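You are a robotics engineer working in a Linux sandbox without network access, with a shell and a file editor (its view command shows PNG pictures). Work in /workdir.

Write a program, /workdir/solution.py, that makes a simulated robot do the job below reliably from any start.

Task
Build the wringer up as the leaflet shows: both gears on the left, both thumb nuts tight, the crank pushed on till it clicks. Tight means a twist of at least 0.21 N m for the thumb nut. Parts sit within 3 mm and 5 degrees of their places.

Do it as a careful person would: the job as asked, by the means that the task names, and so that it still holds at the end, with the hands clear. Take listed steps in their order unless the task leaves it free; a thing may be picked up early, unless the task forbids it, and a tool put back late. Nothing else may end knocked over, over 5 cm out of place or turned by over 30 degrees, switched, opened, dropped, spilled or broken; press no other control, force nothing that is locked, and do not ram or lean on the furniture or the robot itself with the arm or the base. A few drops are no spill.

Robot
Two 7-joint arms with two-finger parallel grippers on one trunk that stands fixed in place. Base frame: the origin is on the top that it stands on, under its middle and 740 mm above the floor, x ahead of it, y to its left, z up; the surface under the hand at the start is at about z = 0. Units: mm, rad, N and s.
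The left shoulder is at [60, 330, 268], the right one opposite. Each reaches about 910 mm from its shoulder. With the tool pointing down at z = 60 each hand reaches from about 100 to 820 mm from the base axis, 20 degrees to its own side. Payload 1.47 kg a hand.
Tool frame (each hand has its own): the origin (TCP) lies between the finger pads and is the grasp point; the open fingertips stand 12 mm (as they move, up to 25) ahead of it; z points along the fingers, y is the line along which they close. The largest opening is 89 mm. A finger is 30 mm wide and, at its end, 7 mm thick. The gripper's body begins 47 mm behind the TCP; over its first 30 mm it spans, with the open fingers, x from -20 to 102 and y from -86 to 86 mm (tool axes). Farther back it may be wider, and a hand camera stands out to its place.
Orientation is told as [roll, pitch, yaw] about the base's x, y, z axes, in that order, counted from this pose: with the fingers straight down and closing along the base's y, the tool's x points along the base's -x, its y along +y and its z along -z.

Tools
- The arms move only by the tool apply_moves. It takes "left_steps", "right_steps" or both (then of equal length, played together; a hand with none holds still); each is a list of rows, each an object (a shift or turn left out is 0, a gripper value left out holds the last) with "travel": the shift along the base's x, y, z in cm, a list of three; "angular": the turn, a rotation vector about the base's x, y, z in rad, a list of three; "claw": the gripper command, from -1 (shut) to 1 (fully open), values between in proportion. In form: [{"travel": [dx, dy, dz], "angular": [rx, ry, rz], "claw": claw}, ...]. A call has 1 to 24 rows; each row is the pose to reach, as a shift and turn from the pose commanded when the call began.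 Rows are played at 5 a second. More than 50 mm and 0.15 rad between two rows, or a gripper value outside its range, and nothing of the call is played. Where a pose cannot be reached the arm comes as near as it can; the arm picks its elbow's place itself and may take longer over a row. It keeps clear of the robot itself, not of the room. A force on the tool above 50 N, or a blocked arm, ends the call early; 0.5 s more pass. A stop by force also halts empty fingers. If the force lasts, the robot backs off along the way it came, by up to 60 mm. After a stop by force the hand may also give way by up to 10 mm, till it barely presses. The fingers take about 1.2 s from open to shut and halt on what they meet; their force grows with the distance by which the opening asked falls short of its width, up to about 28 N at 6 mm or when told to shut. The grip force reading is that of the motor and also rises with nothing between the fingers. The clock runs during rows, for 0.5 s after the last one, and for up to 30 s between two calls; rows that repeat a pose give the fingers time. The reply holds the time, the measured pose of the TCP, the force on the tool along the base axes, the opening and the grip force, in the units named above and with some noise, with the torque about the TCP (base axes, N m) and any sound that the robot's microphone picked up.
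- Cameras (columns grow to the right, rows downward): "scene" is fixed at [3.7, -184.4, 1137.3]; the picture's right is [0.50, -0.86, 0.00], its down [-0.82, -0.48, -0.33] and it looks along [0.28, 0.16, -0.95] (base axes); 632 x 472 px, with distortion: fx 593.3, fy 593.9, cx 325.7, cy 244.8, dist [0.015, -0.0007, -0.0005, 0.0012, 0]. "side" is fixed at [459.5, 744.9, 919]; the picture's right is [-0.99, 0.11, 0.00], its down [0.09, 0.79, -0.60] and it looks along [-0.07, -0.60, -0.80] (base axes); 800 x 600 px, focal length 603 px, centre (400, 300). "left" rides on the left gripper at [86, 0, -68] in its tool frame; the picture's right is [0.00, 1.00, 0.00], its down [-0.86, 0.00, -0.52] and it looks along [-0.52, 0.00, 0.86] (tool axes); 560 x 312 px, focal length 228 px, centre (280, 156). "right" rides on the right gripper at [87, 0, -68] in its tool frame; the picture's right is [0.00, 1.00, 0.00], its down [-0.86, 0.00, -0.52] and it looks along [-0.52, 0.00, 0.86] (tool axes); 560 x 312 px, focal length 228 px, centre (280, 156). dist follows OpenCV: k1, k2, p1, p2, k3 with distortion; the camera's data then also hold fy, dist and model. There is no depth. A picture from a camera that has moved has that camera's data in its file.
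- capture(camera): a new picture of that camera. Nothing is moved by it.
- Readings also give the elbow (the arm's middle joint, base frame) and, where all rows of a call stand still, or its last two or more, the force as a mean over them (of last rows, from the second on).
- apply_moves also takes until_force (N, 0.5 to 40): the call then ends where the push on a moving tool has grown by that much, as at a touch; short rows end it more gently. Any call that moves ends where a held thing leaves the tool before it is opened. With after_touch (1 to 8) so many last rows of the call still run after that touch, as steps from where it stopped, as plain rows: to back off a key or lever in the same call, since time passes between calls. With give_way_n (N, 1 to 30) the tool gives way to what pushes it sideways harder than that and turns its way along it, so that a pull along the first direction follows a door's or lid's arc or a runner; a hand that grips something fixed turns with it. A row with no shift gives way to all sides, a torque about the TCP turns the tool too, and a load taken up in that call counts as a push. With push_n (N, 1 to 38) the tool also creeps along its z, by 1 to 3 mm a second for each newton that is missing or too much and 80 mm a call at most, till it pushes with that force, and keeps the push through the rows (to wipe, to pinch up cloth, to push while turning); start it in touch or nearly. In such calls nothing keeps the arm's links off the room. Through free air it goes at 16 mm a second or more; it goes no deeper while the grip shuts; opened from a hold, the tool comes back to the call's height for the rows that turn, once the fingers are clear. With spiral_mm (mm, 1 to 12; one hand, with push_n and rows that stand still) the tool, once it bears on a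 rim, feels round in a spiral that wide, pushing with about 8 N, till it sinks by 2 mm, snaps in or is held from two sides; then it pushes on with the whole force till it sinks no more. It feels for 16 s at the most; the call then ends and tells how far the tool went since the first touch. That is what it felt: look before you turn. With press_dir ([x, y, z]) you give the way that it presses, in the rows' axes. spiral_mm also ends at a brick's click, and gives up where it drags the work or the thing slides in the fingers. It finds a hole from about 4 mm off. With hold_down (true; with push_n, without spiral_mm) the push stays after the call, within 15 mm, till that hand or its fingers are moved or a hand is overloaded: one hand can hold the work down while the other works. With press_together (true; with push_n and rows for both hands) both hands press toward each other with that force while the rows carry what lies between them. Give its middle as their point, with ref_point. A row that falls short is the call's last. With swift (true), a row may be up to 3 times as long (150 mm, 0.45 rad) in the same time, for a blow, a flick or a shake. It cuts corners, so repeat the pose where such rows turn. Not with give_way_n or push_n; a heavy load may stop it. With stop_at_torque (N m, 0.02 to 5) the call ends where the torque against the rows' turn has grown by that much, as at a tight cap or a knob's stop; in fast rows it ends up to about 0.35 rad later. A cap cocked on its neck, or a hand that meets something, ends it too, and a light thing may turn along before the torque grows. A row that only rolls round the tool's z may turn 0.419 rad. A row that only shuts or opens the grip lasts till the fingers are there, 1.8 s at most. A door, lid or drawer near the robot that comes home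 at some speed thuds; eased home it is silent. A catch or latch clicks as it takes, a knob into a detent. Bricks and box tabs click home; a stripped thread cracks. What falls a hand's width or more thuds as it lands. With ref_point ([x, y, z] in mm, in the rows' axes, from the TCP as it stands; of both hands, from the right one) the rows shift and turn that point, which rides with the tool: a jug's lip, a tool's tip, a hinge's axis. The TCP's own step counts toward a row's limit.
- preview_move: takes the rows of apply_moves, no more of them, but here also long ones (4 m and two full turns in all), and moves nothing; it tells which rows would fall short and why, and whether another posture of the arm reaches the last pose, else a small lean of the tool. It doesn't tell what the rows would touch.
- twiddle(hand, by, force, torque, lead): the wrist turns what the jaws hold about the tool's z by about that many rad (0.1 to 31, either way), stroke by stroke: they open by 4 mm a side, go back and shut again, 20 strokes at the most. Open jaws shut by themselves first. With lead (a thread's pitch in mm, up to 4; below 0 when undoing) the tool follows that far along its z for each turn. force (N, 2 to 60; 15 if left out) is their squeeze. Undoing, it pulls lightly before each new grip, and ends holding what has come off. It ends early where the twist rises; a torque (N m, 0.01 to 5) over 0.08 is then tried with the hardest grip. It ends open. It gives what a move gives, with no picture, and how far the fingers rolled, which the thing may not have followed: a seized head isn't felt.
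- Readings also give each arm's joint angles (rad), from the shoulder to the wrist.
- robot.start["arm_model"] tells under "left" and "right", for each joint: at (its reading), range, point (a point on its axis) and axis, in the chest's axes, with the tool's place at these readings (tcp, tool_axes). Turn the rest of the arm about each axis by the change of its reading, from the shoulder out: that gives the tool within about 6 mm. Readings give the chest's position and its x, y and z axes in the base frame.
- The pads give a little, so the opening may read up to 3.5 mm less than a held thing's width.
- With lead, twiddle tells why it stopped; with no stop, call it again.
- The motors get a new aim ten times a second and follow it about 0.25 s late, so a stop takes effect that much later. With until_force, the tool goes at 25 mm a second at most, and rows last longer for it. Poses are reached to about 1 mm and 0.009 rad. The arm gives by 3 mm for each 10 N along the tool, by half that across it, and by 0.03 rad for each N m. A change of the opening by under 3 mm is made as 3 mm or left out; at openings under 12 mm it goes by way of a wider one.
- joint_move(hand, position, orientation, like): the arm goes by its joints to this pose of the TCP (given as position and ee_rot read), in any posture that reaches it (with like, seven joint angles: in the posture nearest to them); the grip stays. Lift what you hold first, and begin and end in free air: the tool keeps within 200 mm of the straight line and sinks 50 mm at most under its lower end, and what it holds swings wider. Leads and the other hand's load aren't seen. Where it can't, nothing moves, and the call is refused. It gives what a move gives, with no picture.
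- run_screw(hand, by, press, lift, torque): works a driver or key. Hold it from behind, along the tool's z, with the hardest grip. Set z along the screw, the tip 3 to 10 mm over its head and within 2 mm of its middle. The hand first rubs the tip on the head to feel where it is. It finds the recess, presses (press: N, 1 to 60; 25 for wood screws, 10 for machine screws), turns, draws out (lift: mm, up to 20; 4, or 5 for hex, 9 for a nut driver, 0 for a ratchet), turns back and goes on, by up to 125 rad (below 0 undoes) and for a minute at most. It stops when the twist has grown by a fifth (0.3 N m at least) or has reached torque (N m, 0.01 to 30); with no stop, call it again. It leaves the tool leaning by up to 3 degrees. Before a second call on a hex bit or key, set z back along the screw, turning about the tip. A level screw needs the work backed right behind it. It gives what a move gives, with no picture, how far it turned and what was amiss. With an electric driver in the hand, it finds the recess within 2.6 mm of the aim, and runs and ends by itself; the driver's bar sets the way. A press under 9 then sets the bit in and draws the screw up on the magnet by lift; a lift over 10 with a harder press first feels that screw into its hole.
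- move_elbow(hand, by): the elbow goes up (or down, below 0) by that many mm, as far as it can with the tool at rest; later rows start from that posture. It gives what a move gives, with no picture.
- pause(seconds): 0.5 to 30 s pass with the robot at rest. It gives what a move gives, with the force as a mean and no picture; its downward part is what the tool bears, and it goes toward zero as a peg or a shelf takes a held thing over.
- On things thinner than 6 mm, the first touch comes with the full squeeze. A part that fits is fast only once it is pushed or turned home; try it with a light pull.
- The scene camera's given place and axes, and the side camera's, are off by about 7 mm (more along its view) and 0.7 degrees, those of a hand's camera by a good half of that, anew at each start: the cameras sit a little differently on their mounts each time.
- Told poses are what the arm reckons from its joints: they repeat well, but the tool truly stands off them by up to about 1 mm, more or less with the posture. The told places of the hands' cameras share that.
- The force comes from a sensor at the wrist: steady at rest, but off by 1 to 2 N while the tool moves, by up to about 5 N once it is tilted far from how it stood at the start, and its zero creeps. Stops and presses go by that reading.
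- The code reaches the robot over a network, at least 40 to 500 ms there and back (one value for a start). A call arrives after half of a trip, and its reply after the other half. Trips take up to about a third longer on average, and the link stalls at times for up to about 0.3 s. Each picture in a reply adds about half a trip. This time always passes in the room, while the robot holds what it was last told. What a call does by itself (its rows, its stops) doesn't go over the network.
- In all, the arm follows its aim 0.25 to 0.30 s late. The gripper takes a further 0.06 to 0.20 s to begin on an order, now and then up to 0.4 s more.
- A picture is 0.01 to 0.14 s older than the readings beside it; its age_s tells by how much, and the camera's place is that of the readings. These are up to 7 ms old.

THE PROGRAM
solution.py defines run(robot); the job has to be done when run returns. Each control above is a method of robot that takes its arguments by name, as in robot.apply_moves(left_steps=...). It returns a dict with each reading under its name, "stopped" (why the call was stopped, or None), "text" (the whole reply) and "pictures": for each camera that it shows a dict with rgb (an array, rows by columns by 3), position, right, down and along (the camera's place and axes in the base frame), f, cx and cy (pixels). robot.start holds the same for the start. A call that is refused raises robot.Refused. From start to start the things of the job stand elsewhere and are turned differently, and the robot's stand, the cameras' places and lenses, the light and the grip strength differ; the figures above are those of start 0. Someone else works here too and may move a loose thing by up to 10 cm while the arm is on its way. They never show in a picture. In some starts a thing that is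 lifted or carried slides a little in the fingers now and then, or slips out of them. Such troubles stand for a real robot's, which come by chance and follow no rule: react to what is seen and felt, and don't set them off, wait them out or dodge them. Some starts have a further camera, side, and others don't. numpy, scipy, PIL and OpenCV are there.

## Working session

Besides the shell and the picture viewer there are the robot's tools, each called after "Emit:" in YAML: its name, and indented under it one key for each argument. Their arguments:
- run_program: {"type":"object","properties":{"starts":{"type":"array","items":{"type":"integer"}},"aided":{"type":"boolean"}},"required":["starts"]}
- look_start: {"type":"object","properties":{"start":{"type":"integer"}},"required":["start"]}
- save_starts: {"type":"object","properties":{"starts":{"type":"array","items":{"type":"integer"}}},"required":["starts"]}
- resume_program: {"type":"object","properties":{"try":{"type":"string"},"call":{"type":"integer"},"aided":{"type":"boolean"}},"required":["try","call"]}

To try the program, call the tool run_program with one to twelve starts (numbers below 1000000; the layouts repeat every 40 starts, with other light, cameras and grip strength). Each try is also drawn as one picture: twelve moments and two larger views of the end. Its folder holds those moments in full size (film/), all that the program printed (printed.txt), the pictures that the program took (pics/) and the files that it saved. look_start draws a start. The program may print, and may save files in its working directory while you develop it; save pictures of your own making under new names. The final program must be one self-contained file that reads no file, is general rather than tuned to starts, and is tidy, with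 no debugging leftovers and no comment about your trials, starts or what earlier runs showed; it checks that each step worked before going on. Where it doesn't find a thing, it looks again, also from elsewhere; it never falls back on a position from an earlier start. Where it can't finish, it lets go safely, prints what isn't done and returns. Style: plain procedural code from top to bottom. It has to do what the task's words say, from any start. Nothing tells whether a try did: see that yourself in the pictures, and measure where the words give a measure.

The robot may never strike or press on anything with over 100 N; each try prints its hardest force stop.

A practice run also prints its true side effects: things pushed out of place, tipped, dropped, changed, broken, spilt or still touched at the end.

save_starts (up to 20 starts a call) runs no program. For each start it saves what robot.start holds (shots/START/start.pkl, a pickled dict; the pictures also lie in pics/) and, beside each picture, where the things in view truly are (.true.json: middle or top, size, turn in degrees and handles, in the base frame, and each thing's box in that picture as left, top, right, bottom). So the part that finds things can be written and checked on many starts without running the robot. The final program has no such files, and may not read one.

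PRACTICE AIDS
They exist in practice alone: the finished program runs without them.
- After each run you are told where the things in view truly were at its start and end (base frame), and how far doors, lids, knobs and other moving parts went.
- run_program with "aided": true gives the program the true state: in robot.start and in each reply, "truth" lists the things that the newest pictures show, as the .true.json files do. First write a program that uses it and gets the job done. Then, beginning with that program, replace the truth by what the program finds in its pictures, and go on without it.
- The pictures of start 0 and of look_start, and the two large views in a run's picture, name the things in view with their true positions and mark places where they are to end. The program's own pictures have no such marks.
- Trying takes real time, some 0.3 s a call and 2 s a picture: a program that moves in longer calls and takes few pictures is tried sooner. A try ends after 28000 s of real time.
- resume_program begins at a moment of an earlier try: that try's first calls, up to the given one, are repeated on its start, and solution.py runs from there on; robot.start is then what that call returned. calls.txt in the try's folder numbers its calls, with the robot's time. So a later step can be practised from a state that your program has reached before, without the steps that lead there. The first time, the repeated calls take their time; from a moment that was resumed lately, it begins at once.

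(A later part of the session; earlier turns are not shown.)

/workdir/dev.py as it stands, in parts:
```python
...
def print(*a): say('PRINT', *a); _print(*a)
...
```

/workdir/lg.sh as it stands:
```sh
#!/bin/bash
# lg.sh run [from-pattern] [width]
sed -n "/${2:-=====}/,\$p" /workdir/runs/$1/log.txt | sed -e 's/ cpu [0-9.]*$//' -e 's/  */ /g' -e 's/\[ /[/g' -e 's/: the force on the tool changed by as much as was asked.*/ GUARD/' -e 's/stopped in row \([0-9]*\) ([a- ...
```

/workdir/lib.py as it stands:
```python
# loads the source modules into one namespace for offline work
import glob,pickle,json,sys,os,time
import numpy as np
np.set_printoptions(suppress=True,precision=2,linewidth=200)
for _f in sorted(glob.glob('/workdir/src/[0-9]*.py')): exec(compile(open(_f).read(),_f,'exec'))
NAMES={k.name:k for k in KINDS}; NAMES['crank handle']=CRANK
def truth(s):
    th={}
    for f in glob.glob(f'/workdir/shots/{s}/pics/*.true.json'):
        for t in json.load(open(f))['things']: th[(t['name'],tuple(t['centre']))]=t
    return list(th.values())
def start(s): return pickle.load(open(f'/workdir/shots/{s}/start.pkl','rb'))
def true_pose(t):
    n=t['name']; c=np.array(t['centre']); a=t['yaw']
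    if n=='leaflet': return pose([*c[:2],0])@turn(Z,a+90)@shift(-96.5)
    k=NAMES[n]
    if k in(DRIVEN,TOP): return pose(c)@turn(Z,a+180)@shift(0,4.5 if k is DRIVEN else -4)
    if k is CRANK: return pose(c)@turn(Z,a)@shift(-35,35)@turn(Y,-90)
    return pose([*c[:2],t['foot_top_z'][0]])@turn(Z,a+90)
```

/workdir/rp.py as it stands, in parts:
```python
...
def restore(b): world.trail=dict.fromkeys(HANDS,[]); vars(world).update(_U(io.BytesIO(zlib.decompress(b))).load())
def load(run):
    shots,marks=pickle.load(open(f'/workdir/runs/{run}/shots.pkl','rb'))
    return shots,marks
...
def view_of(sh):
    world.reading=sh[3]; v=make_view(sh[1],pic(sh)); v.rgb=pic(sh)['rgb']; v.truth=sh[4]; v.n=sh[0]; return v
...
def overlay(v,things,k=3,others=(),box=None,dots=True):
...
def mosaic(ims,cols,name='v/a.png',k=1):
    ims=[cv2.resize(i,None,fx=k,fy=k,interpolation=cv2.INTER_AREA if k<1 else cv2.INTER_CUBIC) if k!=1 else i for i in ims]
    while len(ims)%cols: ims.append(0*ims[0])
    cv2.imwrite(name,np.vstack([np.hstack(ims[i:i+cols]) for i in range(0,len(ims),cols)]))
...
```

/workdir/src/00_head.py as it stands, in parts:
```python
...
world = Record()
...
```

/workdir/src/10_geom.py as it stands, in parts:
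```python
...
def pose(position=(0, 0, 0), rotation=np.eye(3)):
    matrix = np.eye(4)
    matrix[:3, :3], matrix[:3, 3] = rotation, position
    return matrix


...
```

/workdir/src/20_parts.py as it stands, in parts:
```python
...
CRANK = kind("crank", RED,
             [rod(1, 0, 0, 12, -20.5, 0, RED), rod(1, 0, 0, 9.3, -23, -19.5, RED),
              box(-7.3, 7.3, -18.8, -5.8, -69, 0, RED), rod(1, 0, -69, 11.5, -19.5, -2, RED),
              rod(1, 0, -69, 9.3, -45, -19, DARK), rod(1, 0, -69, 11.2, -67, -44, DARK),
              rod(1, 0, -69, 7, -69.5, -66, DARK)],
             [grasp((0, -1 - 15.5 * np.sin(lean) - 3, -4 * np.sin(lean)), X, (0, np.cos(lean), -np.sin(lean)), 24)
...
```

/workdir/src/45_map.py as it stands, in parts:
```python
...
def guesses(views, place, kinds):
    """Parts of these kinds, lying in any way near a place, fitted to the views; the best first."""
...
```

View /workdir/v/a.png

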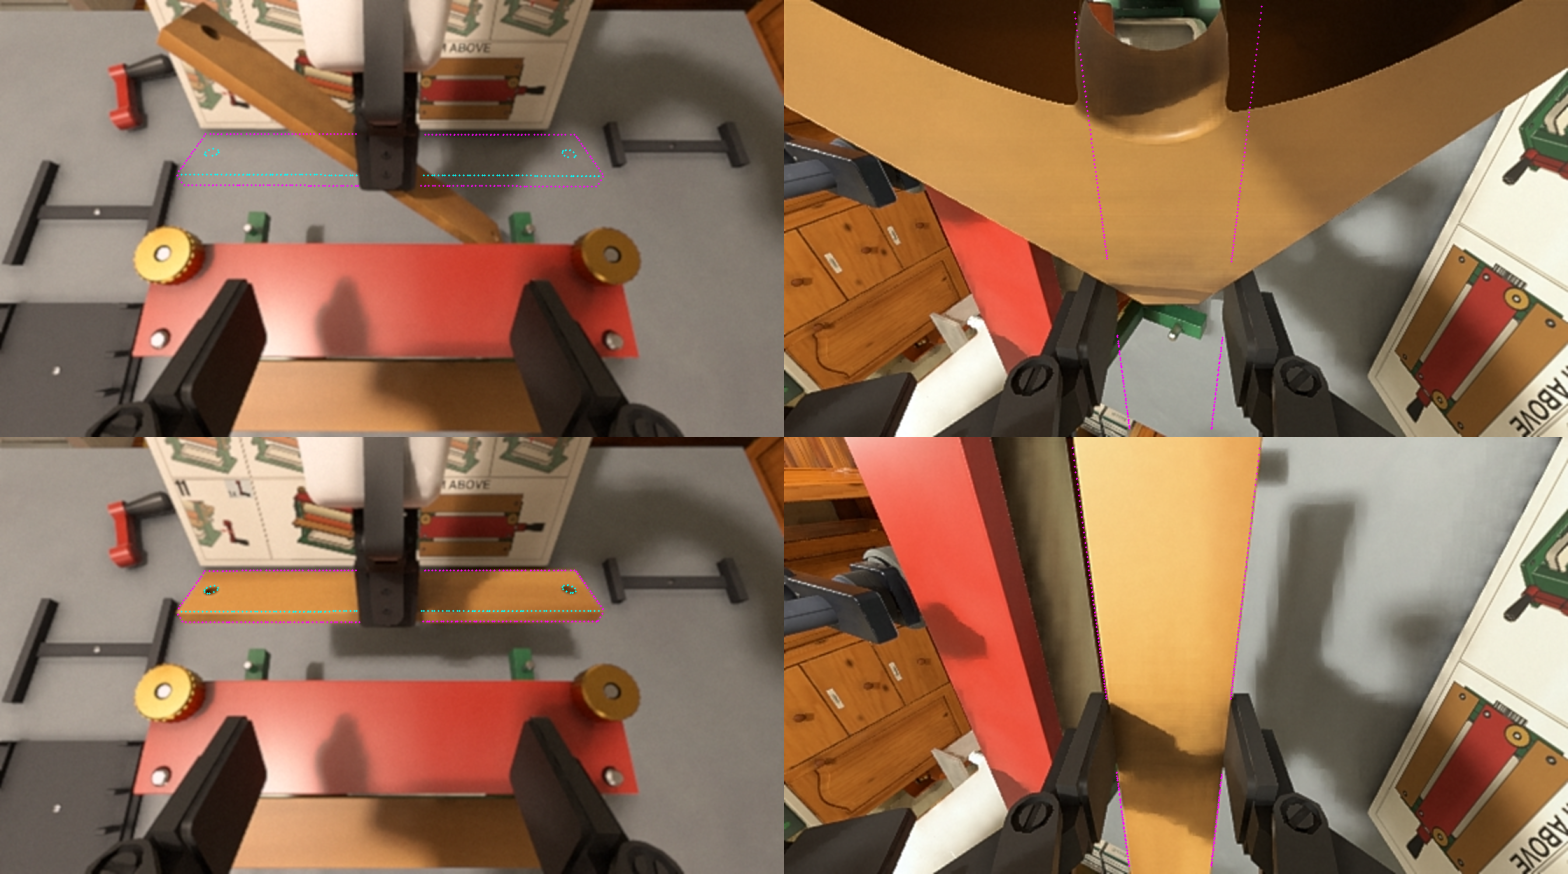

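```bash
cd /workdir && ./lg.sh 031_start176 "===== crank" 190 | grep -v "route none" | cut -c1-170 | head -60; echo; ./lg.sh 031_start164 "===== crank" 190 | grep -v "route none" | cut -c1-170 | head -90
```

```text
[759 1548] ===== crank
[759 1548] plan_relay True
[767 1562] examine 0.73 [0.1 -0.1 0. ]
[772 1569] pick_up crank left sup 0.73 moved [-0.4 0.2 -0. ] width 23.7 cost 0.1 lean 0
[777 1578] am left [560.8, 374.5, 28.5] [-0.9, 0.1, -0.5] 23.7 | row 7 GUARD
[784 1590] identify 1 views at [595.6 354.2 0. ]: crank 0.89 [596.2 354.4 12. ] up [1. 0. -0.]
[787 1595] identify 2 views at [595.6 354.2 0. ]: crank 0.83 [596.2 354.5 12.2] up [1. 0. -0.]
[787 1595] put_down crank at [560.2 374.7 26.9]
[787 1595] plan_relay True
[795 1614] examine 0.84 [-0.3 -0.2 -0. ]
[800 1621] pick_up crank left sup 0.84 moved [0.6 -1.2 -0. ] width 23.7 cost 0.7 lean 20
[806 1632] am left [536.3, 357.3, 68.1] [-0.8, -0.5, -2.9] 23.7 | row 4 GUARD
[814 1646] identify 1 views at [525. 319.3 0. ]: crank 0.67 [537.1 300.3 34.8] up [0. -1. -0.]
[817 1651] identify 2 views at [525. 319.3 0. ]: crank 0.92 [556.9 288.9 12. ] up [1. 0. -0.]
[817 1651] put_down crank at [536.4 357.2 57.5]
[817 1651] plan_relay True
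[824 1662] examine 0.92 [-0.1 0.4 -0. ]
[829 1669] pick_up crank left sup 0.92 moved [0.5 -0.3 -0. ] width 24.0 cost 1.9 lean 20
[833 1676] am left [542.8, 353.6, 36.9] [-0.6, 0.0, -1.4] 24.0 | row 5 GUARD
[840 1689] identify 1 views at [525.2 318.8 0. ]: crank 0.69 [523.4 318.1 12. ] up [1. -0. 0.]
[843 1694] identify 2 views at [525.2 318.8 0. ]: crank 0.64 [525.9 318.8 12. ] up [1. -0. 0.]
[846 1706] identify 3 views at [525.2 318.8 0. ]: crank 0.62 [526.2 318.7 12. ] up [1. -0. 0.]
[846 1706] put_down crank at [542.6 354.1 30.7]
[852 1719] identify 1 views at [497.5 316.8 0. ]: crank 0.68 [524.2 318.2 12.1] up [1. -0. 0.]
[855 1725] identify 2 views at [497.5 316.8 0. ]: crank 0.63 [526.4 318.7 12. ] up [1. -0. 0.]
[858 1736] identify 3 views at [497.5 316.8 0. ]: crank 0.66 [526.8 318.7 12.1] up [1. 0. 0.]
[858 1736] find_again crank
[858 1736] PRINT crank: no way was found to bring the crank to its place
[858 1736] ===== crank
[864 1752] identify 1 views at [497.5 316.8 0. ]: crank 0.65 [524.2 317.8 12.1] up [1. -0. 0.]
[867 1757] identify 2 views at [497.5 316.8 0. ]: crank 0.63 [526.6 318.7 12. ] up [1. 0. 0.]
[870 1770] identify 3 views at [497.5 316.8 0. ]: crank 0.66 [526.9 318.7 12.1] up [1. 0. 0.]
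[870 1770] find_again crank
[870 1770] plan_relay True
[875 1787] PRINT crank: the crank does not lie as it was seen
[875 1787] ===== crank
[882 1795] identify 1 views at [497.5 316.8 0. ]: crank 0.63 [524.1 318.4 12.1] up [1. -0. 0.]
[885 1800] identify 2 views at [497.5 316.8 0. ]: crank 0.62 [526.3 318.8 12. ] up [1. 0. 0.]
[888 1813] identify 3 views at [497.5 316.8 0. ]: crank 0.65 [526.8 318.8 12.1] up [1. 0. 0.]
[888 1813] find_again crank
[888 1813] plan_relay True
[893 1829] PRINT crank: the crank does not lie as it was seen
[893 1829] ===== crank
[900 1838] identify 1 views at [497.5 316.8 0. ]: crank 0.64 [524.2 318. 12.1] up [1. -0. 0.]
[903 1843] identify 2 views at [497.5 316.8 0. ]: crank 0.63 [526.5 318.7 12. ] up [1. -0. 0.]
[906 1855] identify 3 views at [497.5 316.8 0. ]: crank 0.66 [526.8 318.7 12.1] up [1. 0. 0.]
[906 1855] find_again crank
[906 1855] plan_relay True
[914 1877] examine 0.57 [0.2 -0.2 0.4]
[919 1884] pick_up crank left sup 0.57 moved [-4.6 2. 0.3] width 23.7 cost 2.0 lean 35
[930 1900] am left [535.3, 357.8, 71.3] [-0.6, 0.2, -1.2] 23.7 | row 4 GUARD
[937 1911] identify 1 views at [524.9 319.6 0. ]: crank 0.78 [512.1 317.3 34.9] up [0. -1. -0.]
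[940 1917] identify 2 views at [524.9 319.6 0. ]: crank 0.96 [519.5 320.3 41.7] up [0. -1. 0.2]
[940 1917] put_down crank at [535.2 357.7 60. ]
[949 1939] examine 0.90 [0.4 0.7 -0.2]
[954 1946] pick_up crank right sup 0.90 moved [-0.4 -1.7 -0.4] width 24.0 cost 0.8 lean 17
[969 1969] post_watcher ['left', 'right'] cam [-439. -453. 162.]
[972 1970] mg 2 sup 0.80 change [0.4 -0.7 -0.1 3.3 -0.2 -0.9] at [0.8 -194. 87.5 3.3 -0.4 -1.1] 
[977 1976] mg 2 sup 0.79 change [-0.1 0. 0.3 0.7 0.1 0.2] at [-0.6 -150. 88.3 0.7 0.1 0.4] 
[979 1979] insert at [-0.1 -130.8 88. -0.1 0.3 -0. ] F [-2.0, 0.2, -2.8]

[726 1467] ===== crank
[726 1467] plan_relay True
[737 1489] examine 0.85 [0.3 0.3 -0. ]
[742 1497] pick_up crank right sup 0.85 moved [0.5 0.3 -0. ] width 23.6 cost 0.2 lean 0
[745 1502] am right [570.4, 86.2, 28.1] [0.4, 0.0, 0.7] 23.6 | row 6 GUARD
[752 1514] identify 1 views at [560.2 125.2 0. ]: crank 0.87 [559.2 125. 12.3] up [1. -0. -0.]
[756 1523] identify 2 views at [560.2 125.2 0. ]: crank 0.87 [558.9 124.8 12.4] up [1. -0. -0.]
[756 1523] put_down crank at [570.2 86.1 26.9]
[756 1523] plan_relay True
[763 1538] examine 0.82 [0.2 0.6 -0. ]
[768 1546] pick_up crank left sup 0.82 moved [0. 1.2 -0. ] width 24.0 cost 0.8 lean 20
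[772 1553] REFUSED joint_move left it found no way there; nothing moved
[772 1553] from [1.14, -0.09, -0.41, 2.57, 0.47, -0.28, 1.36] to [1.23, 0.19, -0.67, 2.43, 0.14, -0.38, 0.42] other [1.29, -0.16, -1.88, 1.5, -0.01, 1.9, 0.71] [568.4 39.
[772 1553] preview every row is in reach
[781 1566] am left [542.0, 124.2, 57.2] [0.5, -0.7, -0.8] 24.0 | row 6 GUARD
[789 1584] identify 1 views at [560.5 89.4 0. ]: crank 0.73 [561.4 90.4 34.8] up [0. -1. 0.]
[794 1595] identify 2 views at [560.5 89.4 0. ]: crank 0.85 [560.6 89.9 34.6] up [0. -1. 0.]
[794 1595] put_down crank at [541.3 124.9 57.7]
[803 1615] examine 0.92 [-0.1 0.8 0.1]
[808 1622] pick_up crank right sup 0.92 moved [0.8 -0. 0. ] width 23.6 cost 0.6 lean 11
[811 1626] joint_move right [454.8, -42.4, 160.0] [0.0, -0.1, 0.3] 0.0 | stopped (right hand): the held thing left the tool; the commanded pose is now the measured one
[811 1627] PRINT crank: the crank left the right hand
[811 1627] ===== crank
[819 1643] identify 1 views at [337.5 -52.4 0. ]: crank 0.85 [341.1 -28.1 12.2] up [-1. -0. -0.]
[824 1653] identify 2 views at [337.5 -52.4 0. ]: crank 0.91 [341.6 -28.1 12.2] up [-1. -0. -0.]
[824 1653] find_again crank
[824 1653] plan_relay True
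[831 1663] examine 0.82 [0.2 0.3 -0. ]
[836 1671] pick_up crank right sup 0.82 moved [-0.4 -1.3 -0. ] width 24.0 cost 8.8 lean 27
[840 1677] am right [385.9, -33.2, 136.2] [0.1, 0.3, 0.5] 0.0 | row 3: the held thing left the tool; the commanded pose is now the measured one
[840 1678] PRINT crank: the crank left the right hand
[841 1679] ===== crank
[850 1698] identify 1 views at [427.5 -109.9 0. ]: crank 0.69 [427.5 -109.1 34.8] up [-0. -1. 0.]
[853 1703] identify 2 views at [427.5 -109.9 0. ]: crank 0.69 [427.3 -108.9 34.9] up [-0. -1. -0.]
[856 1711] identify 3 views at [427.5 -109.9 0. ]: crank 0.66 [427.6 -108.8 34.9] up [-0. -1. -0.]
[856 1711] find_again crank
[856 1711] plan_relay True
[863 1728] examine 0.65 [-0.1 -0.5 0.1]
[867 1735] PRINT crank: the crank was not caught
[869 1738] ===== crank
[876 1746] identify 1 views at [432.5 -109.9 0. ]: crank 0.72 [427.7 -109.4 34.8] up [-0. -1. 0.]
[879 1750] identify 2 views at [432.5 -109.9 0. ]: crank 0.70 [427.3 -109. 34.8] up [-0. -1. 0.]
[882 1759] identify 3 views at [432.5 -109.9 0. ]: crank 0.67 [427.5 -109. 34.9] up [-0. -1. -0.]
[882 1759] find_again crank
[882 1759] plan_relay True
[888 1777] PRINT crank: the crank does not lie as it was seen
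[888 1777] ===== crank
[896 1792] identify 1 views at [427.5 -112.4 0. ]: crank 0.69 [428. -109.4 34.8] up [-0. -1. 0.]
[899 1796] identify 2 views at [427.5 -112.4 0. ]: crank 0.68 [427.5 -109. 34.7] up [-0. -1. 0.]
[902 1804] identify 3 views at [427.5 -112.4 0. ]: crank 0.66 [428. -109. 34.7] up [-0. -1. 0.]
[902 1804] find_again crank
[902 1804] plan_relay True
[906 1817] PRINT crank: the crank does not lie as it was seen
[906 1817] ===== crank
[913 1826] identify 1 views at [432.5 -112.4 0. ]: crank 0.87 [427.2 -108.6 34.8] up [0. -1. 0.]
[917 1832] identify 2 views at [432.5 -112.4 0. ]: crank 0.85 [426.7 -108.4 34.5] up [0. -1. 0.]
[917 1832] find_again crank
[925 1848] examine 0.87 [-0.5 -0.2 0. ]
[930 1856] pick_up crank right sup 0.87 moved [0.2 -0.1 -0.1] width 23.6 cost 0.4 lean 11
[944 1876] post_watcher ['left', 'right'] cam [-86. -233. 305.]
[947 1878] mg 2 sup 0.79 change [-0. 0.1 0.4 0.4 -0.2 0.1] at [0.4 -193.3 88.5 0.5 0.1 0.1] 
[952 1883] mg 2 sup 0.67 change [-0.2 -0.3 0.2 -0. -0.3 -0.1] at [-0. -150.6 87.5 0.1 -0.5 -0.4] 
[954 1886] insert at [-0.2 -130.9 88.1 -0.4 -0.1 0.2] F [-0.9, -0.1, -1.6]
[959 1892] mg 2 sup 0.62 change [0.2 -2.5 -1. -0.1 -0. -0.3] at [1.3 -125. 86.5 -1.2 -0.3 -0.6] 
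[964 1900] am right [341.0, -423.0, 78.1] [-6.7, -33.8, 4.3] 0.0 | heard: snap
[978 1925] crank_offset [-0.2 -0.7]
[982 1929] inspect [1.1 0. -0.5 -0.7 -0.8 -0.4] sup 0.86 
[993 1950] TILTS end left []
[1002 1963] TILTS end right []
[1003 1967] END real 2183
```

```bash
cd /workdir && cat > t_x.py <<'EOF'
from rp import *
shots,marks=load('031_start164')
ims=[]
for n in (842,907):
    m=[m for m in marks if m[0]=='find_again' and m[1]<=n][-1]; restore(m[2])
    vs=[view_of(s) for s in shots if s[0]>m[1]][1:4 if n<900 else 3]
    ps=guesses(vs,np.array([427.5,-110,0]),[CRANK])
    print([(round(p.support,2),round(np.degrees(np.arctan2(p.pose[1,2],p.pose[0,2]))),p.pose[2,:3].round().tolist()) for p in ps[:8]])
    ims+=[overlay(v,[ps[0]],4,[world.frame],(500,450)) for v in vs]
mosaic(ims,3)
EOF
python3 t_x.py
```

```text
[(np.float64(0.66), 165, [-0.0, -1.0, -0.0]), (np.float64(0.66), 165, [-0.0, -1.0, -0.0]), (np.float64(0.66), 165, [-0.0, -1.0, -0.0]), (np.float64(0.58), -16, [-1.0, -0.0, 0.0]), (np.float64(0.58), -16, [-1.0, -0.0, 0.0]), (np.float64(0.45), 165, [-1.0, 0.0, -0.0]), (np.float64(0.45), -15, [1.0, 0.0, 0.0]), (np.float64(0.43), 164, [1.0, -0.0, -0.0])]
[(np.float64(0.85), -15, [0.0, -1.0, 0.0]), (np.float64(0.85), -15, [0.0, -1.0, 0.0]), (np.float64(0.56), -16, [-1.0, -0.0, -0.0]), (np.float64(0.47), 165, [1.0, -0.0, -0.0]), (np.float64(0.47), 164, [1.0, -0.0, -0.0]), (np.float64(0.42), 165, [-1.0, 0.0, -0.0]), (np.float64(0.25), 165, [-0.0, -1.0, 0.0]), (np.float64(0.24), -10, [-1.0, 0.0, 0.0])]
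```

View /workdir/v/a.png

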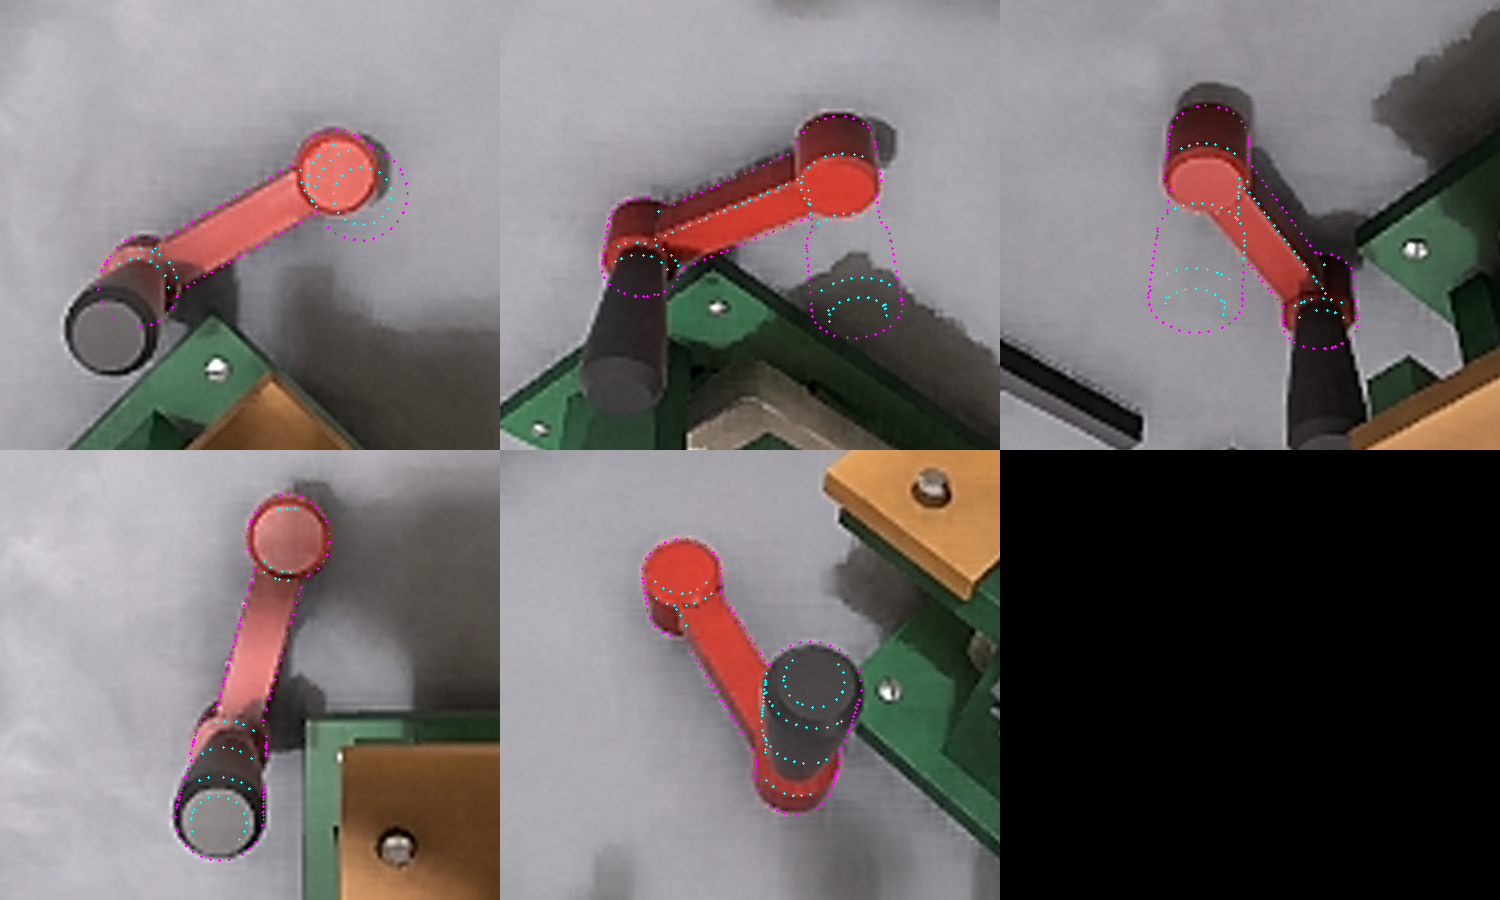

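```bash
cd /workdir && ls && wc -l src/*.py && cat build.sh && cat src/00_head.py src/10_geom.py src/20_parts.py
```

```text
__pycache__
armfit.py
build.sh
c1.py
cal.pkl
carve.py
carve2.py
colstat.py
dev.py
drop.py
e.py
ed.py
exp.py
frameP.pkl
fv.py
grid.py
hist.py
kin0.py
leaf.py
lg.sh
lib.py
log.txt
maps.py
meas.py
mframe.py
mkres.py
mparts.py
o1.txt
o2.txt
pics
res.py
rp.py
runs
shots
show.py
solution.py
src
src_bak1
src_bak2
src_bak3
start0
stats.py
stop.py
t_bound.py
t_cal.py
t_cal2.py
t_close.py
t_cr2.py
t_crank.py
t_crop.py
t_det.py
t_drop.py
t_fail.py
t_hit.py
t_lost.py
t_map.py
t_meas.py
t_mem.py
t_ortho.py
t_plan.py
t_plan0.py
t_route.py
t_unused.py
t_view.py
t_x.py
t_y.py
tri.py
v
vox.pkl
x1.py
x2.py
x3.py
x4.py
x5.py
x6.py
x7.py
x_arm.py
xlib.py
    44 src/00_head.py
   202 src/10_geom.py
   160 src/20_parts.py
   316 src/30_arm.py
   160 src/35_move.py
   350 src/40_see.py
   289 src/45_map.py
   309 src/50_hold.py
   289 src/60_fit.py
    51 src/70_run.py
  2170 total
#!/bin/bash
# usage: build.sh [extra files...]  -> solution.py
cd /workdir; cat src/[0-9]*.py "$@" > solution.py; python3 -m py_compile solution.py && wc -l solution.py
"""Builds the bench wringer in the order of its leaflet.

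The hand cameras find the frame and the parts and fit solid models to their edges. One hand carries
each part to just above its place, both cameras measure it there against the frame, and it goes in
under a force guard. Lengths are in mm, poses are 4 x 4 matrices in the base frame.
"""
import contextlib
import functools
import itertools
from types import SimpleNamespace as Record

import cv2
import numpy as np
from scipy.ndimage import map_coordinates
from scipy.sparse.csgraph import shortest_path
from scipy.spatial.transform import Rotation

HANDS = ("left", "right")
OTHER = {"left": "right", "right": "left"}
X, Y, Z = np.eye(3)
FINGERS_DOWN = np.diag([-1.0, 1.0, -1.0])
WIDE_OPEN = 89.0
EDGE_STEP = 1.2
MAP_CELL = 2.5
WORK_SPAN = 570
BOTH = (1, -1)
PAIRS = list(itertools.product(BOTH, BOTH))
HOLE, STEEL, DARK, GREEN, BRASS, BLUE, RED, ORANGE, TAN, CREAM, WHITE = range(11)

world = Record()


class Setback(Exception):
    """A move or a step did not work out."""


class Loss(Setback):
    """A part is nowhere to be seen."""


class Refusal(Setback):
    """The robot declined a call, and nothing moved."""


# ---------------------------------------------------------------- poses and solids

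def pose(position=(0, 0, 0), rotation=np.eye(3)):
    matrix = np.eye(4)
    matrix[:3, :3], matrix[:3, 3] = rotation, position
    return matrix


def shift(x=0, y=0, z=0):
    return pose((x, y, z))


def turn(axis, degrees):
    return pose(rotation=Rotation.from_rotvec(np.radians(degrees) * np.asarray(axis, float)).as_matrix())


def unit(vectors):
    vectors = np.asarray(vectors, float)
    return vectors / np.maximum(np.linalg.norm(vectors, axis=-1, keepdims=True), 1e-9)


def invert(matrix):
    return pose(-matrix[:3, 3] @ matrix[:3, :3], matrix[:3, :3].T)


def carry(matrix, points):
    return points @ matrix[:3, :3].T + matrix[:3, 3]


def nudge(matrix, change):
    """The pose after a shift and a turn in its own axes."""
    return matrix @ pose(change[:3], Rotation.from_rotvec(change[3:]).as_matrix())


def difference(start, end):
    """The shift and the rotation vector, in base axes, from one pose to another."""
    return end[:3, 3] - start[:3, 3], Rotation.from_matrix(end[:3, :3] @ start[:3, :3].T).as_rotvec()


def apart(first, second):
    return float(np.linalg.norm(first[:3, 3] - second[:3, 3]))


def blend(start, end, share):
    travel, spin = difference(start, end)
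    return pose(start[:3, 3] + share * travel, Rotation.from_rotvec(share * spin).as_matrix() @ start[:3, :3])


def squared_up(columns):
    left, _, right = np.linalg.svd(np.column_stack(columns))
    return left @ right


def box(x0, x1, y0, y1, z0, z1, tint):
    low, high = np.array([x0, y0, z0], float), np.array([x1, y1, z1], float)
    return [*(low + high) / 2, *np.abs(high - low) / 2, -1, tint]


def rod(axis, a, b, radius, start, end, tint):
    """A cylinder along axis 0, 1 or 2; a and b are its other two coordinates."""
    return [*np.insert([float(a), b], axis, (start + end) / 2),
            *np.insert([float(radius), radius], axis, abs(end - start) / 2), axis, tint]


def solid(pieces):
    rows = np.array(pieces, float)
    centre, half, axis = rows[:, :3], rows[:, 3:6], rows[:, 6].astype(int)
    return Record(centre=centre, half=half, axis=axis, tint=rows[:, 7].astype(int),
                  round=(axis[:, None] >= 0) & (axis[:, None] != np.arange(3)),
                  low=(centre - half).min(0), high=(centre + half).max(0), balls=None, creases=None, hulls=None)


def distance(shape, points):
    """Signed distance of points from a solid, in the solid's own axes."""
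    offset = np.abs(points[:, None] - shape.centre)
    radial = np.sqrt((offset ** 2 * shape.round).sum(2, keepdims=True))
    over = np.where(shape.round, radial, offset) - shape.half
    outside = (np.maximum(over, 0) ** 2 * np.where(shape.round, 0.5, 1)).sum(2)
    return (np.sqrt(outside) + np.minimum(over.max(2), 0)).min(1)


def crossing(start, ray):
    """Where rays enter and leave the cube of half side one."""
    near, far = (-1 - start) / ray, (1 - start) / ray
    return np.maximum(np.minimum(near, far).max(-1), 0), np.minimum(np.maximum(near, far).min(-1), 1)


def blocked(shape, eye, points, grow=-0.2):
    """Which points the solid hides from the eye."""
    ray, size = eye - points + 1e-9, (shape.high - shape.low) / 2 + grow
    hit = np.less(*crossing((points - (shape.high + shape.low) / 2) / size, ray / size))
    half = np.maximum(shape.half + grow, 0.01)
    start, ray = (points[hit, None] - shape.centre) / half, ray[hit, None] / half
    enter, leave = crossing(start, ray)
    a, b = (ray * ray * shape.round).sum(2) + 1e-12, (ray * start * shape.round).sum(2)
    gap = b * b - a * ((start * start * shape.round).sum(2) - 1)
    root = np.sqrt(np.maximum(gap, 0))
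    hit[hit] = ((gap > 0) & (np.maximum(enter, (-b - root) / a) < np.minimum(leave, (-b + root) / a))).any(1)
    return hit


def balls(shape):
    """Rows of x, y, z and radius that fill a solid."""
    if shape.balls is None:
        rows = []
        for centre, half, curved, tint in zip(shape.centre, shape.half, shape.round, shape.tint):
            radius = half.min()
            if tint != HOLE:
                counts = np.ceil(2 * (half - radius) / max(1.4 * radius, 7)).astype(int) + 1
                grid = np.array(list(itertools.product(
                    *(np.linspace(radius - h, h - radius, n) for h, n in zip(half, counts)))))
                reach = np.linalg.norm(grid * curved, axis=1, keepdims=True)
                grid = np.where(curved, grid * np.minimum(1, (half - radius) / np.maximum(reach, 1e-6)), grid)
                rows += [[*(centre + point), radius] for point in grid]
        shape.balls = np.array(rows)
    return shape.balls


def coarse(rows, cell=28):
    """Fewer and larger balls that enclose these."""
    cells = np.unique(np.round(rows[:, :3] / cell), axis=0, return_inverse=True)[1].ravel()
    merged = []
    for group in (rows[cells == index] for index in range(cells.max() + 1)):
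        centre = np.average(group[:, :3], 0, group[:, 3] ** 3)
        merged.append([*centre, (np.linalg.norm(group[:, :3] - centre, axis=1) + group[:, 3]).max()])
    return np.array(merged)


def hulls(shape):
    """For each piece, 24 points that span it."""
    if shape.hulls is None:
        ring = np.radians(np.arange(24) // 2 * 30)
        drum = np.column_stack([np.tile(BOTH, 12), np.cos(ring), np.sin(ring)])
        cube = np.array(list(itertools.product(BOTH, repeat=3)) * 3)
        shape.hulls = np.array([centre + half * (cube if axis < 0 else np.roll(drum, axis, 1))
                                for centre, half, axis in zip(shape.centre, shape.half, shape.axis)])
    return shape.hulls


def spaced(half):
    count = max(int(2 * half / EDGE_STEP), 1)
    return ((np.arange(count) + 0.5) / count * 2 - 1)[:, None] * half


def edge_rows(points, along, outward, tint):
    return np.column_stack([points, *np.broadcast_arrays(along, outward, points)[:2], np.full(len(points), tint)])


def creases(shape):
    """Rows of point, direction, outward direction and tint along the solid's sharp edges."""
    if shape.creases is None:
        rows = []
        for centre, half, axis, tint in zip(shape.centre, shape.half, shape.axis, shape.tint):
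            lines = []
            for index in range(3):
                along, first, second = np.roll(np.eye(3), -index, 0)
                if axis < 0:
                    lines += [(centre + spaced(half[index]) * along + (a * first + b * second) * half,
                               along, a * first, b * second) for a, b in PAIRS]
                elif axis == index:
                    angles = spaced(np.pi * (half @ first)) / (half @ first)
                    radial = np.cos(angles) * first + np.sin(angles) * second
                    lines += [(centre + (radial + end * along) * half, np.cross(along, radial), radial, end * along)
                              for end in BOTH]
            for points, along, first, second in lines:
                sharp = sum(distance(shape, points + 0.08 * (a * first + b * second)) < 0 for a, b in PAIRS) == 1
                outward, shade = (-first, shape.tint[0]) if tint == HOLE else (unit(first + second), tint)
                rows.append(edge_rows(points, along, outward, shade)[sharp])
        shape.creases = np.vstack(rows)
    return shape.creases


def limbs(shape, eye):
    """The same rows along the lines where round pieces turn away from the eye."""
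    rows = [np.zeros((0, 10))]
    for centre, half, axis, tint in zip(shape.centre, shape.half, shape.axis, shape.tint):
        along, first, second = np.roll(np.eye(3), -axis, 0)
        a, b = (eye - centre) @ first, (eye - centre) @ second
        if axis >= 0 and tint != HOLE and np.hypot(a, b) > 1.05 * (half @ first):
            for angle in np.arctan2(b, a) + np.array(BOTH) * np.arccos((half @ first) / np.hypot(a, b)):
                radial = np.cos(angle) * first + np.sin(angle) * second
                rows.append(edge_rows(centre + spaced(half[axis]) * along + radial * half, along, radial, tint))
    return np.vstack(rows)


def corners(shape):
    return np.array(list(itertools.product(*zip(shape.low, shape.high))))


def farthest(shape, first, second):
    """How far a solid's corners move at the most from one pose to another."""
    return np.linalg.norm(carry(first - second, corners(shape)), axis=1).max()


def lowest(thing):
    return carry(thing.pose, hulls(thing.shape))[..., 2].min()


def middle(thing):
    return carry(thing.pose, (thing.shape.low + thing.shape.high) / 2)


# ---------------------------------------------------------------- the things of the job

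HALF_TURNS = [turn(Z, 0), turn(Z, 180)]
ROLLS = [turn(Y, angle) for angle in (0, 12, -12, 22, -22, 35, -35, 48, -48)]
ALL_TURNS = [turn(Z, angle) for angle in range(0, 360, 30)]


def fingertip(width):
    """How far the fingertips stand ahead of the TCP at this opening."""
    return np.sqrt(55 ** 2 - (width / 2 - 9) ** 2) - 30


@functools.cache
def gripper(width, camera=True):
    tip, pad = fingertip(width), width / 2
    swing = np.arcsin((pad - 9) / 55) + 0.42
    pieces = []
    for side in BOTH:
        root, joint = np.array([pad + 11, tip - 45]), np.array([pad + 26, tip - 61])
        knuckle = np.array([35 + 51 * np.sin(swing), -91 + 51 * np.cos(swing)])
        pieces += [box(-15.5, 15.5, side * pad, side * (pad + 7.5), tip - 39, tip, DARK),
                   box(-8.5, 8.5, side * (pad + 4), side * (pad + 13.5), tip - 45, tip - 10, DARK),
                   rod(0, side * root[0], root[1], 6.5, -13, 13, DARK)]
        pieces += [rod(0, side * y, z, 8, -8, 8, DARK)
                   for y, z in ((root + joint) / 2, joint, (joint + knuckle) / 2, knuckle)]
    pieces += [box(-21, 21, -52, 52, -59, -47, WHITE), box(-27, 27, -54, 54, -107, -53, WHITE),
               box(-38, 38, -50, 50, -165, -89, WHITE), box(-62, -32, -20, 20, -125, -83, DARK)]
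    if camera:
        pieces += [box(72, 108, -16, 16, -100, -63, DARK), box(36, 80, -10, 10, -132, -95, DARK)]
    return solid(pieces)


def grasp(tips, closing, approach, width):
    """A way to hold a part: the tool's pose in the part's axes, with the fingertips' middle at tips."""
    closing, approach = unit(closing), unit(approach)
    axes = np.column_stack([np.cross(closing, approach), closing, approach])
    return Record(pose=pose(np.asarray(tips) - approach * fingertip(width), axes), width=width)


def from_above(height, width, raised):
    """Grasps across y with the fingertips at a height: upright, and leaning with the tips raised by so much."""
    return [grasp((0, 0, height + raised * abs(side)), Y, 0.36 * side * X - Z, width) for side in (0, *BOTH)]


def along_y(x, z, width, *offsets):
    """Pinches across x, in the middle of a long part and so far to either side of it."""
    return [((x, y, z), X, width) for y in (0, *offsets, *(-offset for offset in offsets))]


def channel(height):
    """The four flanges by which a fork or a block rides on the posts."""
    return [box(a * 11, a * 18, b * 8, b * 11.5, 0, height, BRASS) for a, b in PAIRS]


def roller(tint, shaft_end):
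    return [rod(1, 0, 0, 18, -95, 95, tint), rod(1, 0, 0, 6, -shaft_end, 125, STEEL),
            rod(1, 0, 0, 18.5, 124, 134, STEEL)]


def kind(name, tint, pieces, grasps=(), count=1, rests=(), twins=HALF_TURNS[:1], turns=360, rack=0,
         pinches=(), ready=-Z):
    """A kind of thing, in the axes that it has in the wringer.

    grasps are those that can fit it. rests are the directions that can point down when it lies, from the
    usual one on, and ready is the one that it is fitted from. twins are the turns that leave it as it is,
    and turns is the range in degrees over which it looks different. rack is the height of its rack.
    pinches are the middle, the direction and the width of each pair of faces that the pads can hold.
    """
    return Record(name=name, tint=tint, shape=solid(pieces), grasps=list(grasps), count=count,
                  rests=[unit(down) for down in rests or [-Z]], twins=twins, turns=turns, rack=rack,
                  pinches=list(pinches), ready=ready)


FRAME = kind("frame", GREEN, [box(-62, 62, -126, 126, 0, 10, GREEN)] + [
    piece for s in BOTH for piece in (
        box(-27, 27, s * 103, s * 117, 9, 76, GREEN), box(-25, 25, s * 91.5, s * 95.5, 9, 15, GREEN),
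        box(s * 43.5, s * 47.5, -60, 60, 9, 15, GREEN), rod(2, 20, s * 110, 4, 159, 182, STEEL),
        rod(2, -20, s * 110, 4, 159, 173, STEEL))] + [
    piece for a, s in PAIRS for piece in (
        box(a * 13, a * 27, s * 103, s * 117, 75, 160, GREEN), box(a * 26, a * 76, s * 103, s * 117, 74, 88, GREEN),
        rod(2, a * 58, s * 110, 3, 87, 100, STEEL))])
LEAFLET = kind("leaflet", WHITE, [box(0, 3, -210, 210, 0, 299, WHITE)], rests=[(0.47, 0, -0.883)])
LEAFLET_STAND = solid([box(-4, 170, -213, 213, -4, 303, WHITE)])
CRADLE = solid([box(-27, 27, s * 52, s * 68, -30, 0, DARK) for s in BOTH] + [box(-37, 37, -70, 70, -30, -25, DARK)])
RACK = solid([box(-36, 36, s * 58, s * 76, -12, -0.5, DARK) for s in BOTH] + [box(-36, 36, -70, 70, -12, -8, DARK)])

PAN = kind("drip pan", WHITE,
           [box(-41, 41, -89, 89, 0, 2.5, WHITE)] + [box(s * 39, s * 42, -90, 90, 0, 20, WHITE) for s in BOTH]
           + [box(-42, 42, s * 87, s * 90, 0, 20, WHITE) for s in BOTH],
           [grasp((40.5, -12 * s, 7.5), s * X, -Z, 3) for s in BOTH], twins=HALF_TURNS, turns=180,
           pinches=[pinch for s in BOTH for pinch in (*along_y(s * 40.5, 13, 3, 55), ((0, s * 88.5, 13), Y, 3))])
FORK = kind("bearing fork", BRASS,
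            [box(-12, 12, -11.5, 11.5, 0, 6, BRASS)] + [box(s * 7, s * 12, -11.5, 11.5, 0, 50, BRASS) for s in BOTH]
            + channel(50), from_above(39.5, 23, 1), count=2, rests=[-Z, X, Y, Z], twins=HALF_TURNS,
            turns=180, pinches=[((0, 0, 25), Y, 23), ((0, 0, 25), X, 36), ((0, 0, 25), Z, 50)])
ROLLER_GRASPS = [grasp((0, -10 * s, -8), s * X, -Z, 36) for s in BOTH]
DRIVEN = kind("driven roller", ORANGE, roller(ORANGE, 143), ROLLER_GRASPS, twins=ROLLS, rack=12,
              pinches=along_y(0, 0, 36, 55))
TOP = kind("top roller", CREAM, roller(CREAM, 126), ROLLER_GRASPS, twins=ROLLS, rack=12,
           pinches=along_y(0, 0, 36, 55))
BLOCK = kind("pressure block", BRASS,
             [box(-12, 12, -11.5, 11.5, 0, 12, BRASS), rod(2, 0, 0, 4, 11, 22, STEEL)] + channel(12),
             from_above(6, 23, 1.5), count=2, rests=[-Z, X, Y, (0, 4, 3), (5, 0, 7)], twins=HALF_TURNS, turns=180,
             pinches=[((0, 0, 7), Y, 23), ((0, 0, 7), X, 36)])
SPRING = kind("pressure spring", BLUE, [rod(2, 0, 0, 7.9, 1.8, 16.2, BLUE), rod(2, 0, 0, 6.2, 0, 18, BLUE)],
              from_above(10.5, 16.5, 0), count=2, rests=[-Z, X], twins=ALL_TURNS, turns=0,
              pinches=[((0, 0, 9), Y, 16.5), ((0, 0, 9), Z, 18)])
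BAR = kind("top bar", RED,
           [box(-28, 28, -122, 122, 0, 10, RED)] + [rod(2, a * 20, s * 110, 5, -0.12, 10.12, HOLE) for a, s in PAIRS],
           [grasp((0, 0, 0), s * X, -Z, 56) for s in BOTH], turns=180, rack=12,
           pinches=along_y(0, 5, 56, 50, 95))
NUT = kind("thumb nut", BRASS, [rod(2, 0, 0, 13.7, 0, 13, BRASS), rod(2, 0, 0, 4, -0.12, 13.12, HOLE)],
           [grasp((0, 0, 3), Y, -Z, 27)], count=2, rests=[-Z, X], twins=ALL_TURNS, turns=0,
           pinches=[((0, 0, 6.5), Y, 27), ((0, 0, 6.5), Z, 13)])
BOARD = kind("feed board", TAN,
             [box(-21, 21, -122, 122, 0, 8, TAN)] + [rod(2, 0, s * 110, 4, -0.12, 8.12, HOLE) for s in BOTH],
             [grasp((0, y, 2 - y / 30), s * X, -y / 150 * Y - Z, 42) for s in BOTH for y in (0, 30)],
             count=2, rests=[-Z, (1, 0, -1.8), (-1, 0, -1.8)], turns=180, rack=12, pinches=along_y(0, 4, 42, 50, 100))
CRANK = kind("crank", RED,
             [rod(1, 0, 0, 12, -20.5, 0, RED), rod(1, 0, 0, 9.3, -23, -19.5, RED),
              box(-7.3, 7.3, -18.8, -5.8, -69, 0, RED), rod(1, 0, -69, 11.5, -19.5, -2, RED),
              rod(1, 0, -69, 9.3, -45, -19, DARK), rod(1, 0, -69, 11.2, -67, -44, DARK),
              rod(1, 0, -69, 7, -69.5, -66, DARK)],
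             [grasp((0, -1 - 15.5 * np.sin(lean) - 3, -4 * np.sin(lean)), X, (0, np.cos(lean), -np.sin(lean)), 24)
              for lean in (0.2, 0.35, 0.5)],
             rests=[X, -X, Y], ready=Y, pinches=[((0, -55, -69), Z, 23), ((0, -11, 0), X, 24)])
FAMILIES = [BOARD], [BAR], [DRIVEN], [TOP], [PAN], [CRANK], [FORK, BLOCK, NUT], [SPRING]
KINDS = sum(FAMILIES, [])


def step(name, kind, seat, clear, entry, way=Z, release=None, push=10, aside=0, short=2.5):
    """A step of the leaflet, in the frame's axes.

    The part is let go at release, which is its seat unless told. It comes there along the way, first
    stopping so many mm off to be clear of the frame, and again just before its entry. It is in when it is
    less than short from its release. Where it could settle to either side, it is then moved aside along x.
    """
    return Record(name=name, kind=kind, seat=seat, release=seat if release is None else release, way=way,
                  stops=(clear, (clear + entry) / 2, entry, entry / 2, 0), push=push, aside=aside, short=short)


SIDES = (("left", 110), ("right", -110))
BOARD_LEAN = 24.5
STEPS = [
    step("drip pan", PAN, shift(0, 0, 10), 205, 12),
    *(step(f"{side} bearing fork", FORK, shift(0, y, 76), 135, 90) for side, y in SIDES),
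    step("driven roller", DRIVEN, shift(0, 0, 88), 135, 52, aside=-0.7),
    step("top roller", TOP, shift(0, 0, 124), 100, 16, aside=1.2),
    *(step(f"{side} pressure block", BLOCK, shift(0, y, 130), 73, 28, release=shift(0, y, 138), push=0, aside=-2)
      for side, y in SIDES),
    *(step(f"{side} spring", SPRING, shift(-1, y, 142), 70, 22, push=4) for side, y in SIDES),
    step("top bar", BAR, shift(0, 0, 160), 52, 28),
    *(step(f"{side} thumb nut", NUT, shift(20, y, 170), 32, 6, release=shift(20, y, 182), push=5, short=-0.2)
      for side, y in SIDES),
    *(step(f"{side} feed board", BOARD, shift(s * 58, 0, 88), 65, 10, turn(Y, s * BOARD_LEAN)[:3, 2],
           shift(s * 58, 0, 100) @ turn(Y, s * BOARD_LEAN) @ shift(z=-3), 0)
      for side, s in (("near", -1), ("far", 1))),
    step("crank", CRANK, shift(0, -126.5, 88), 60, 16, -Y, shift(0, -134, 88))]
```

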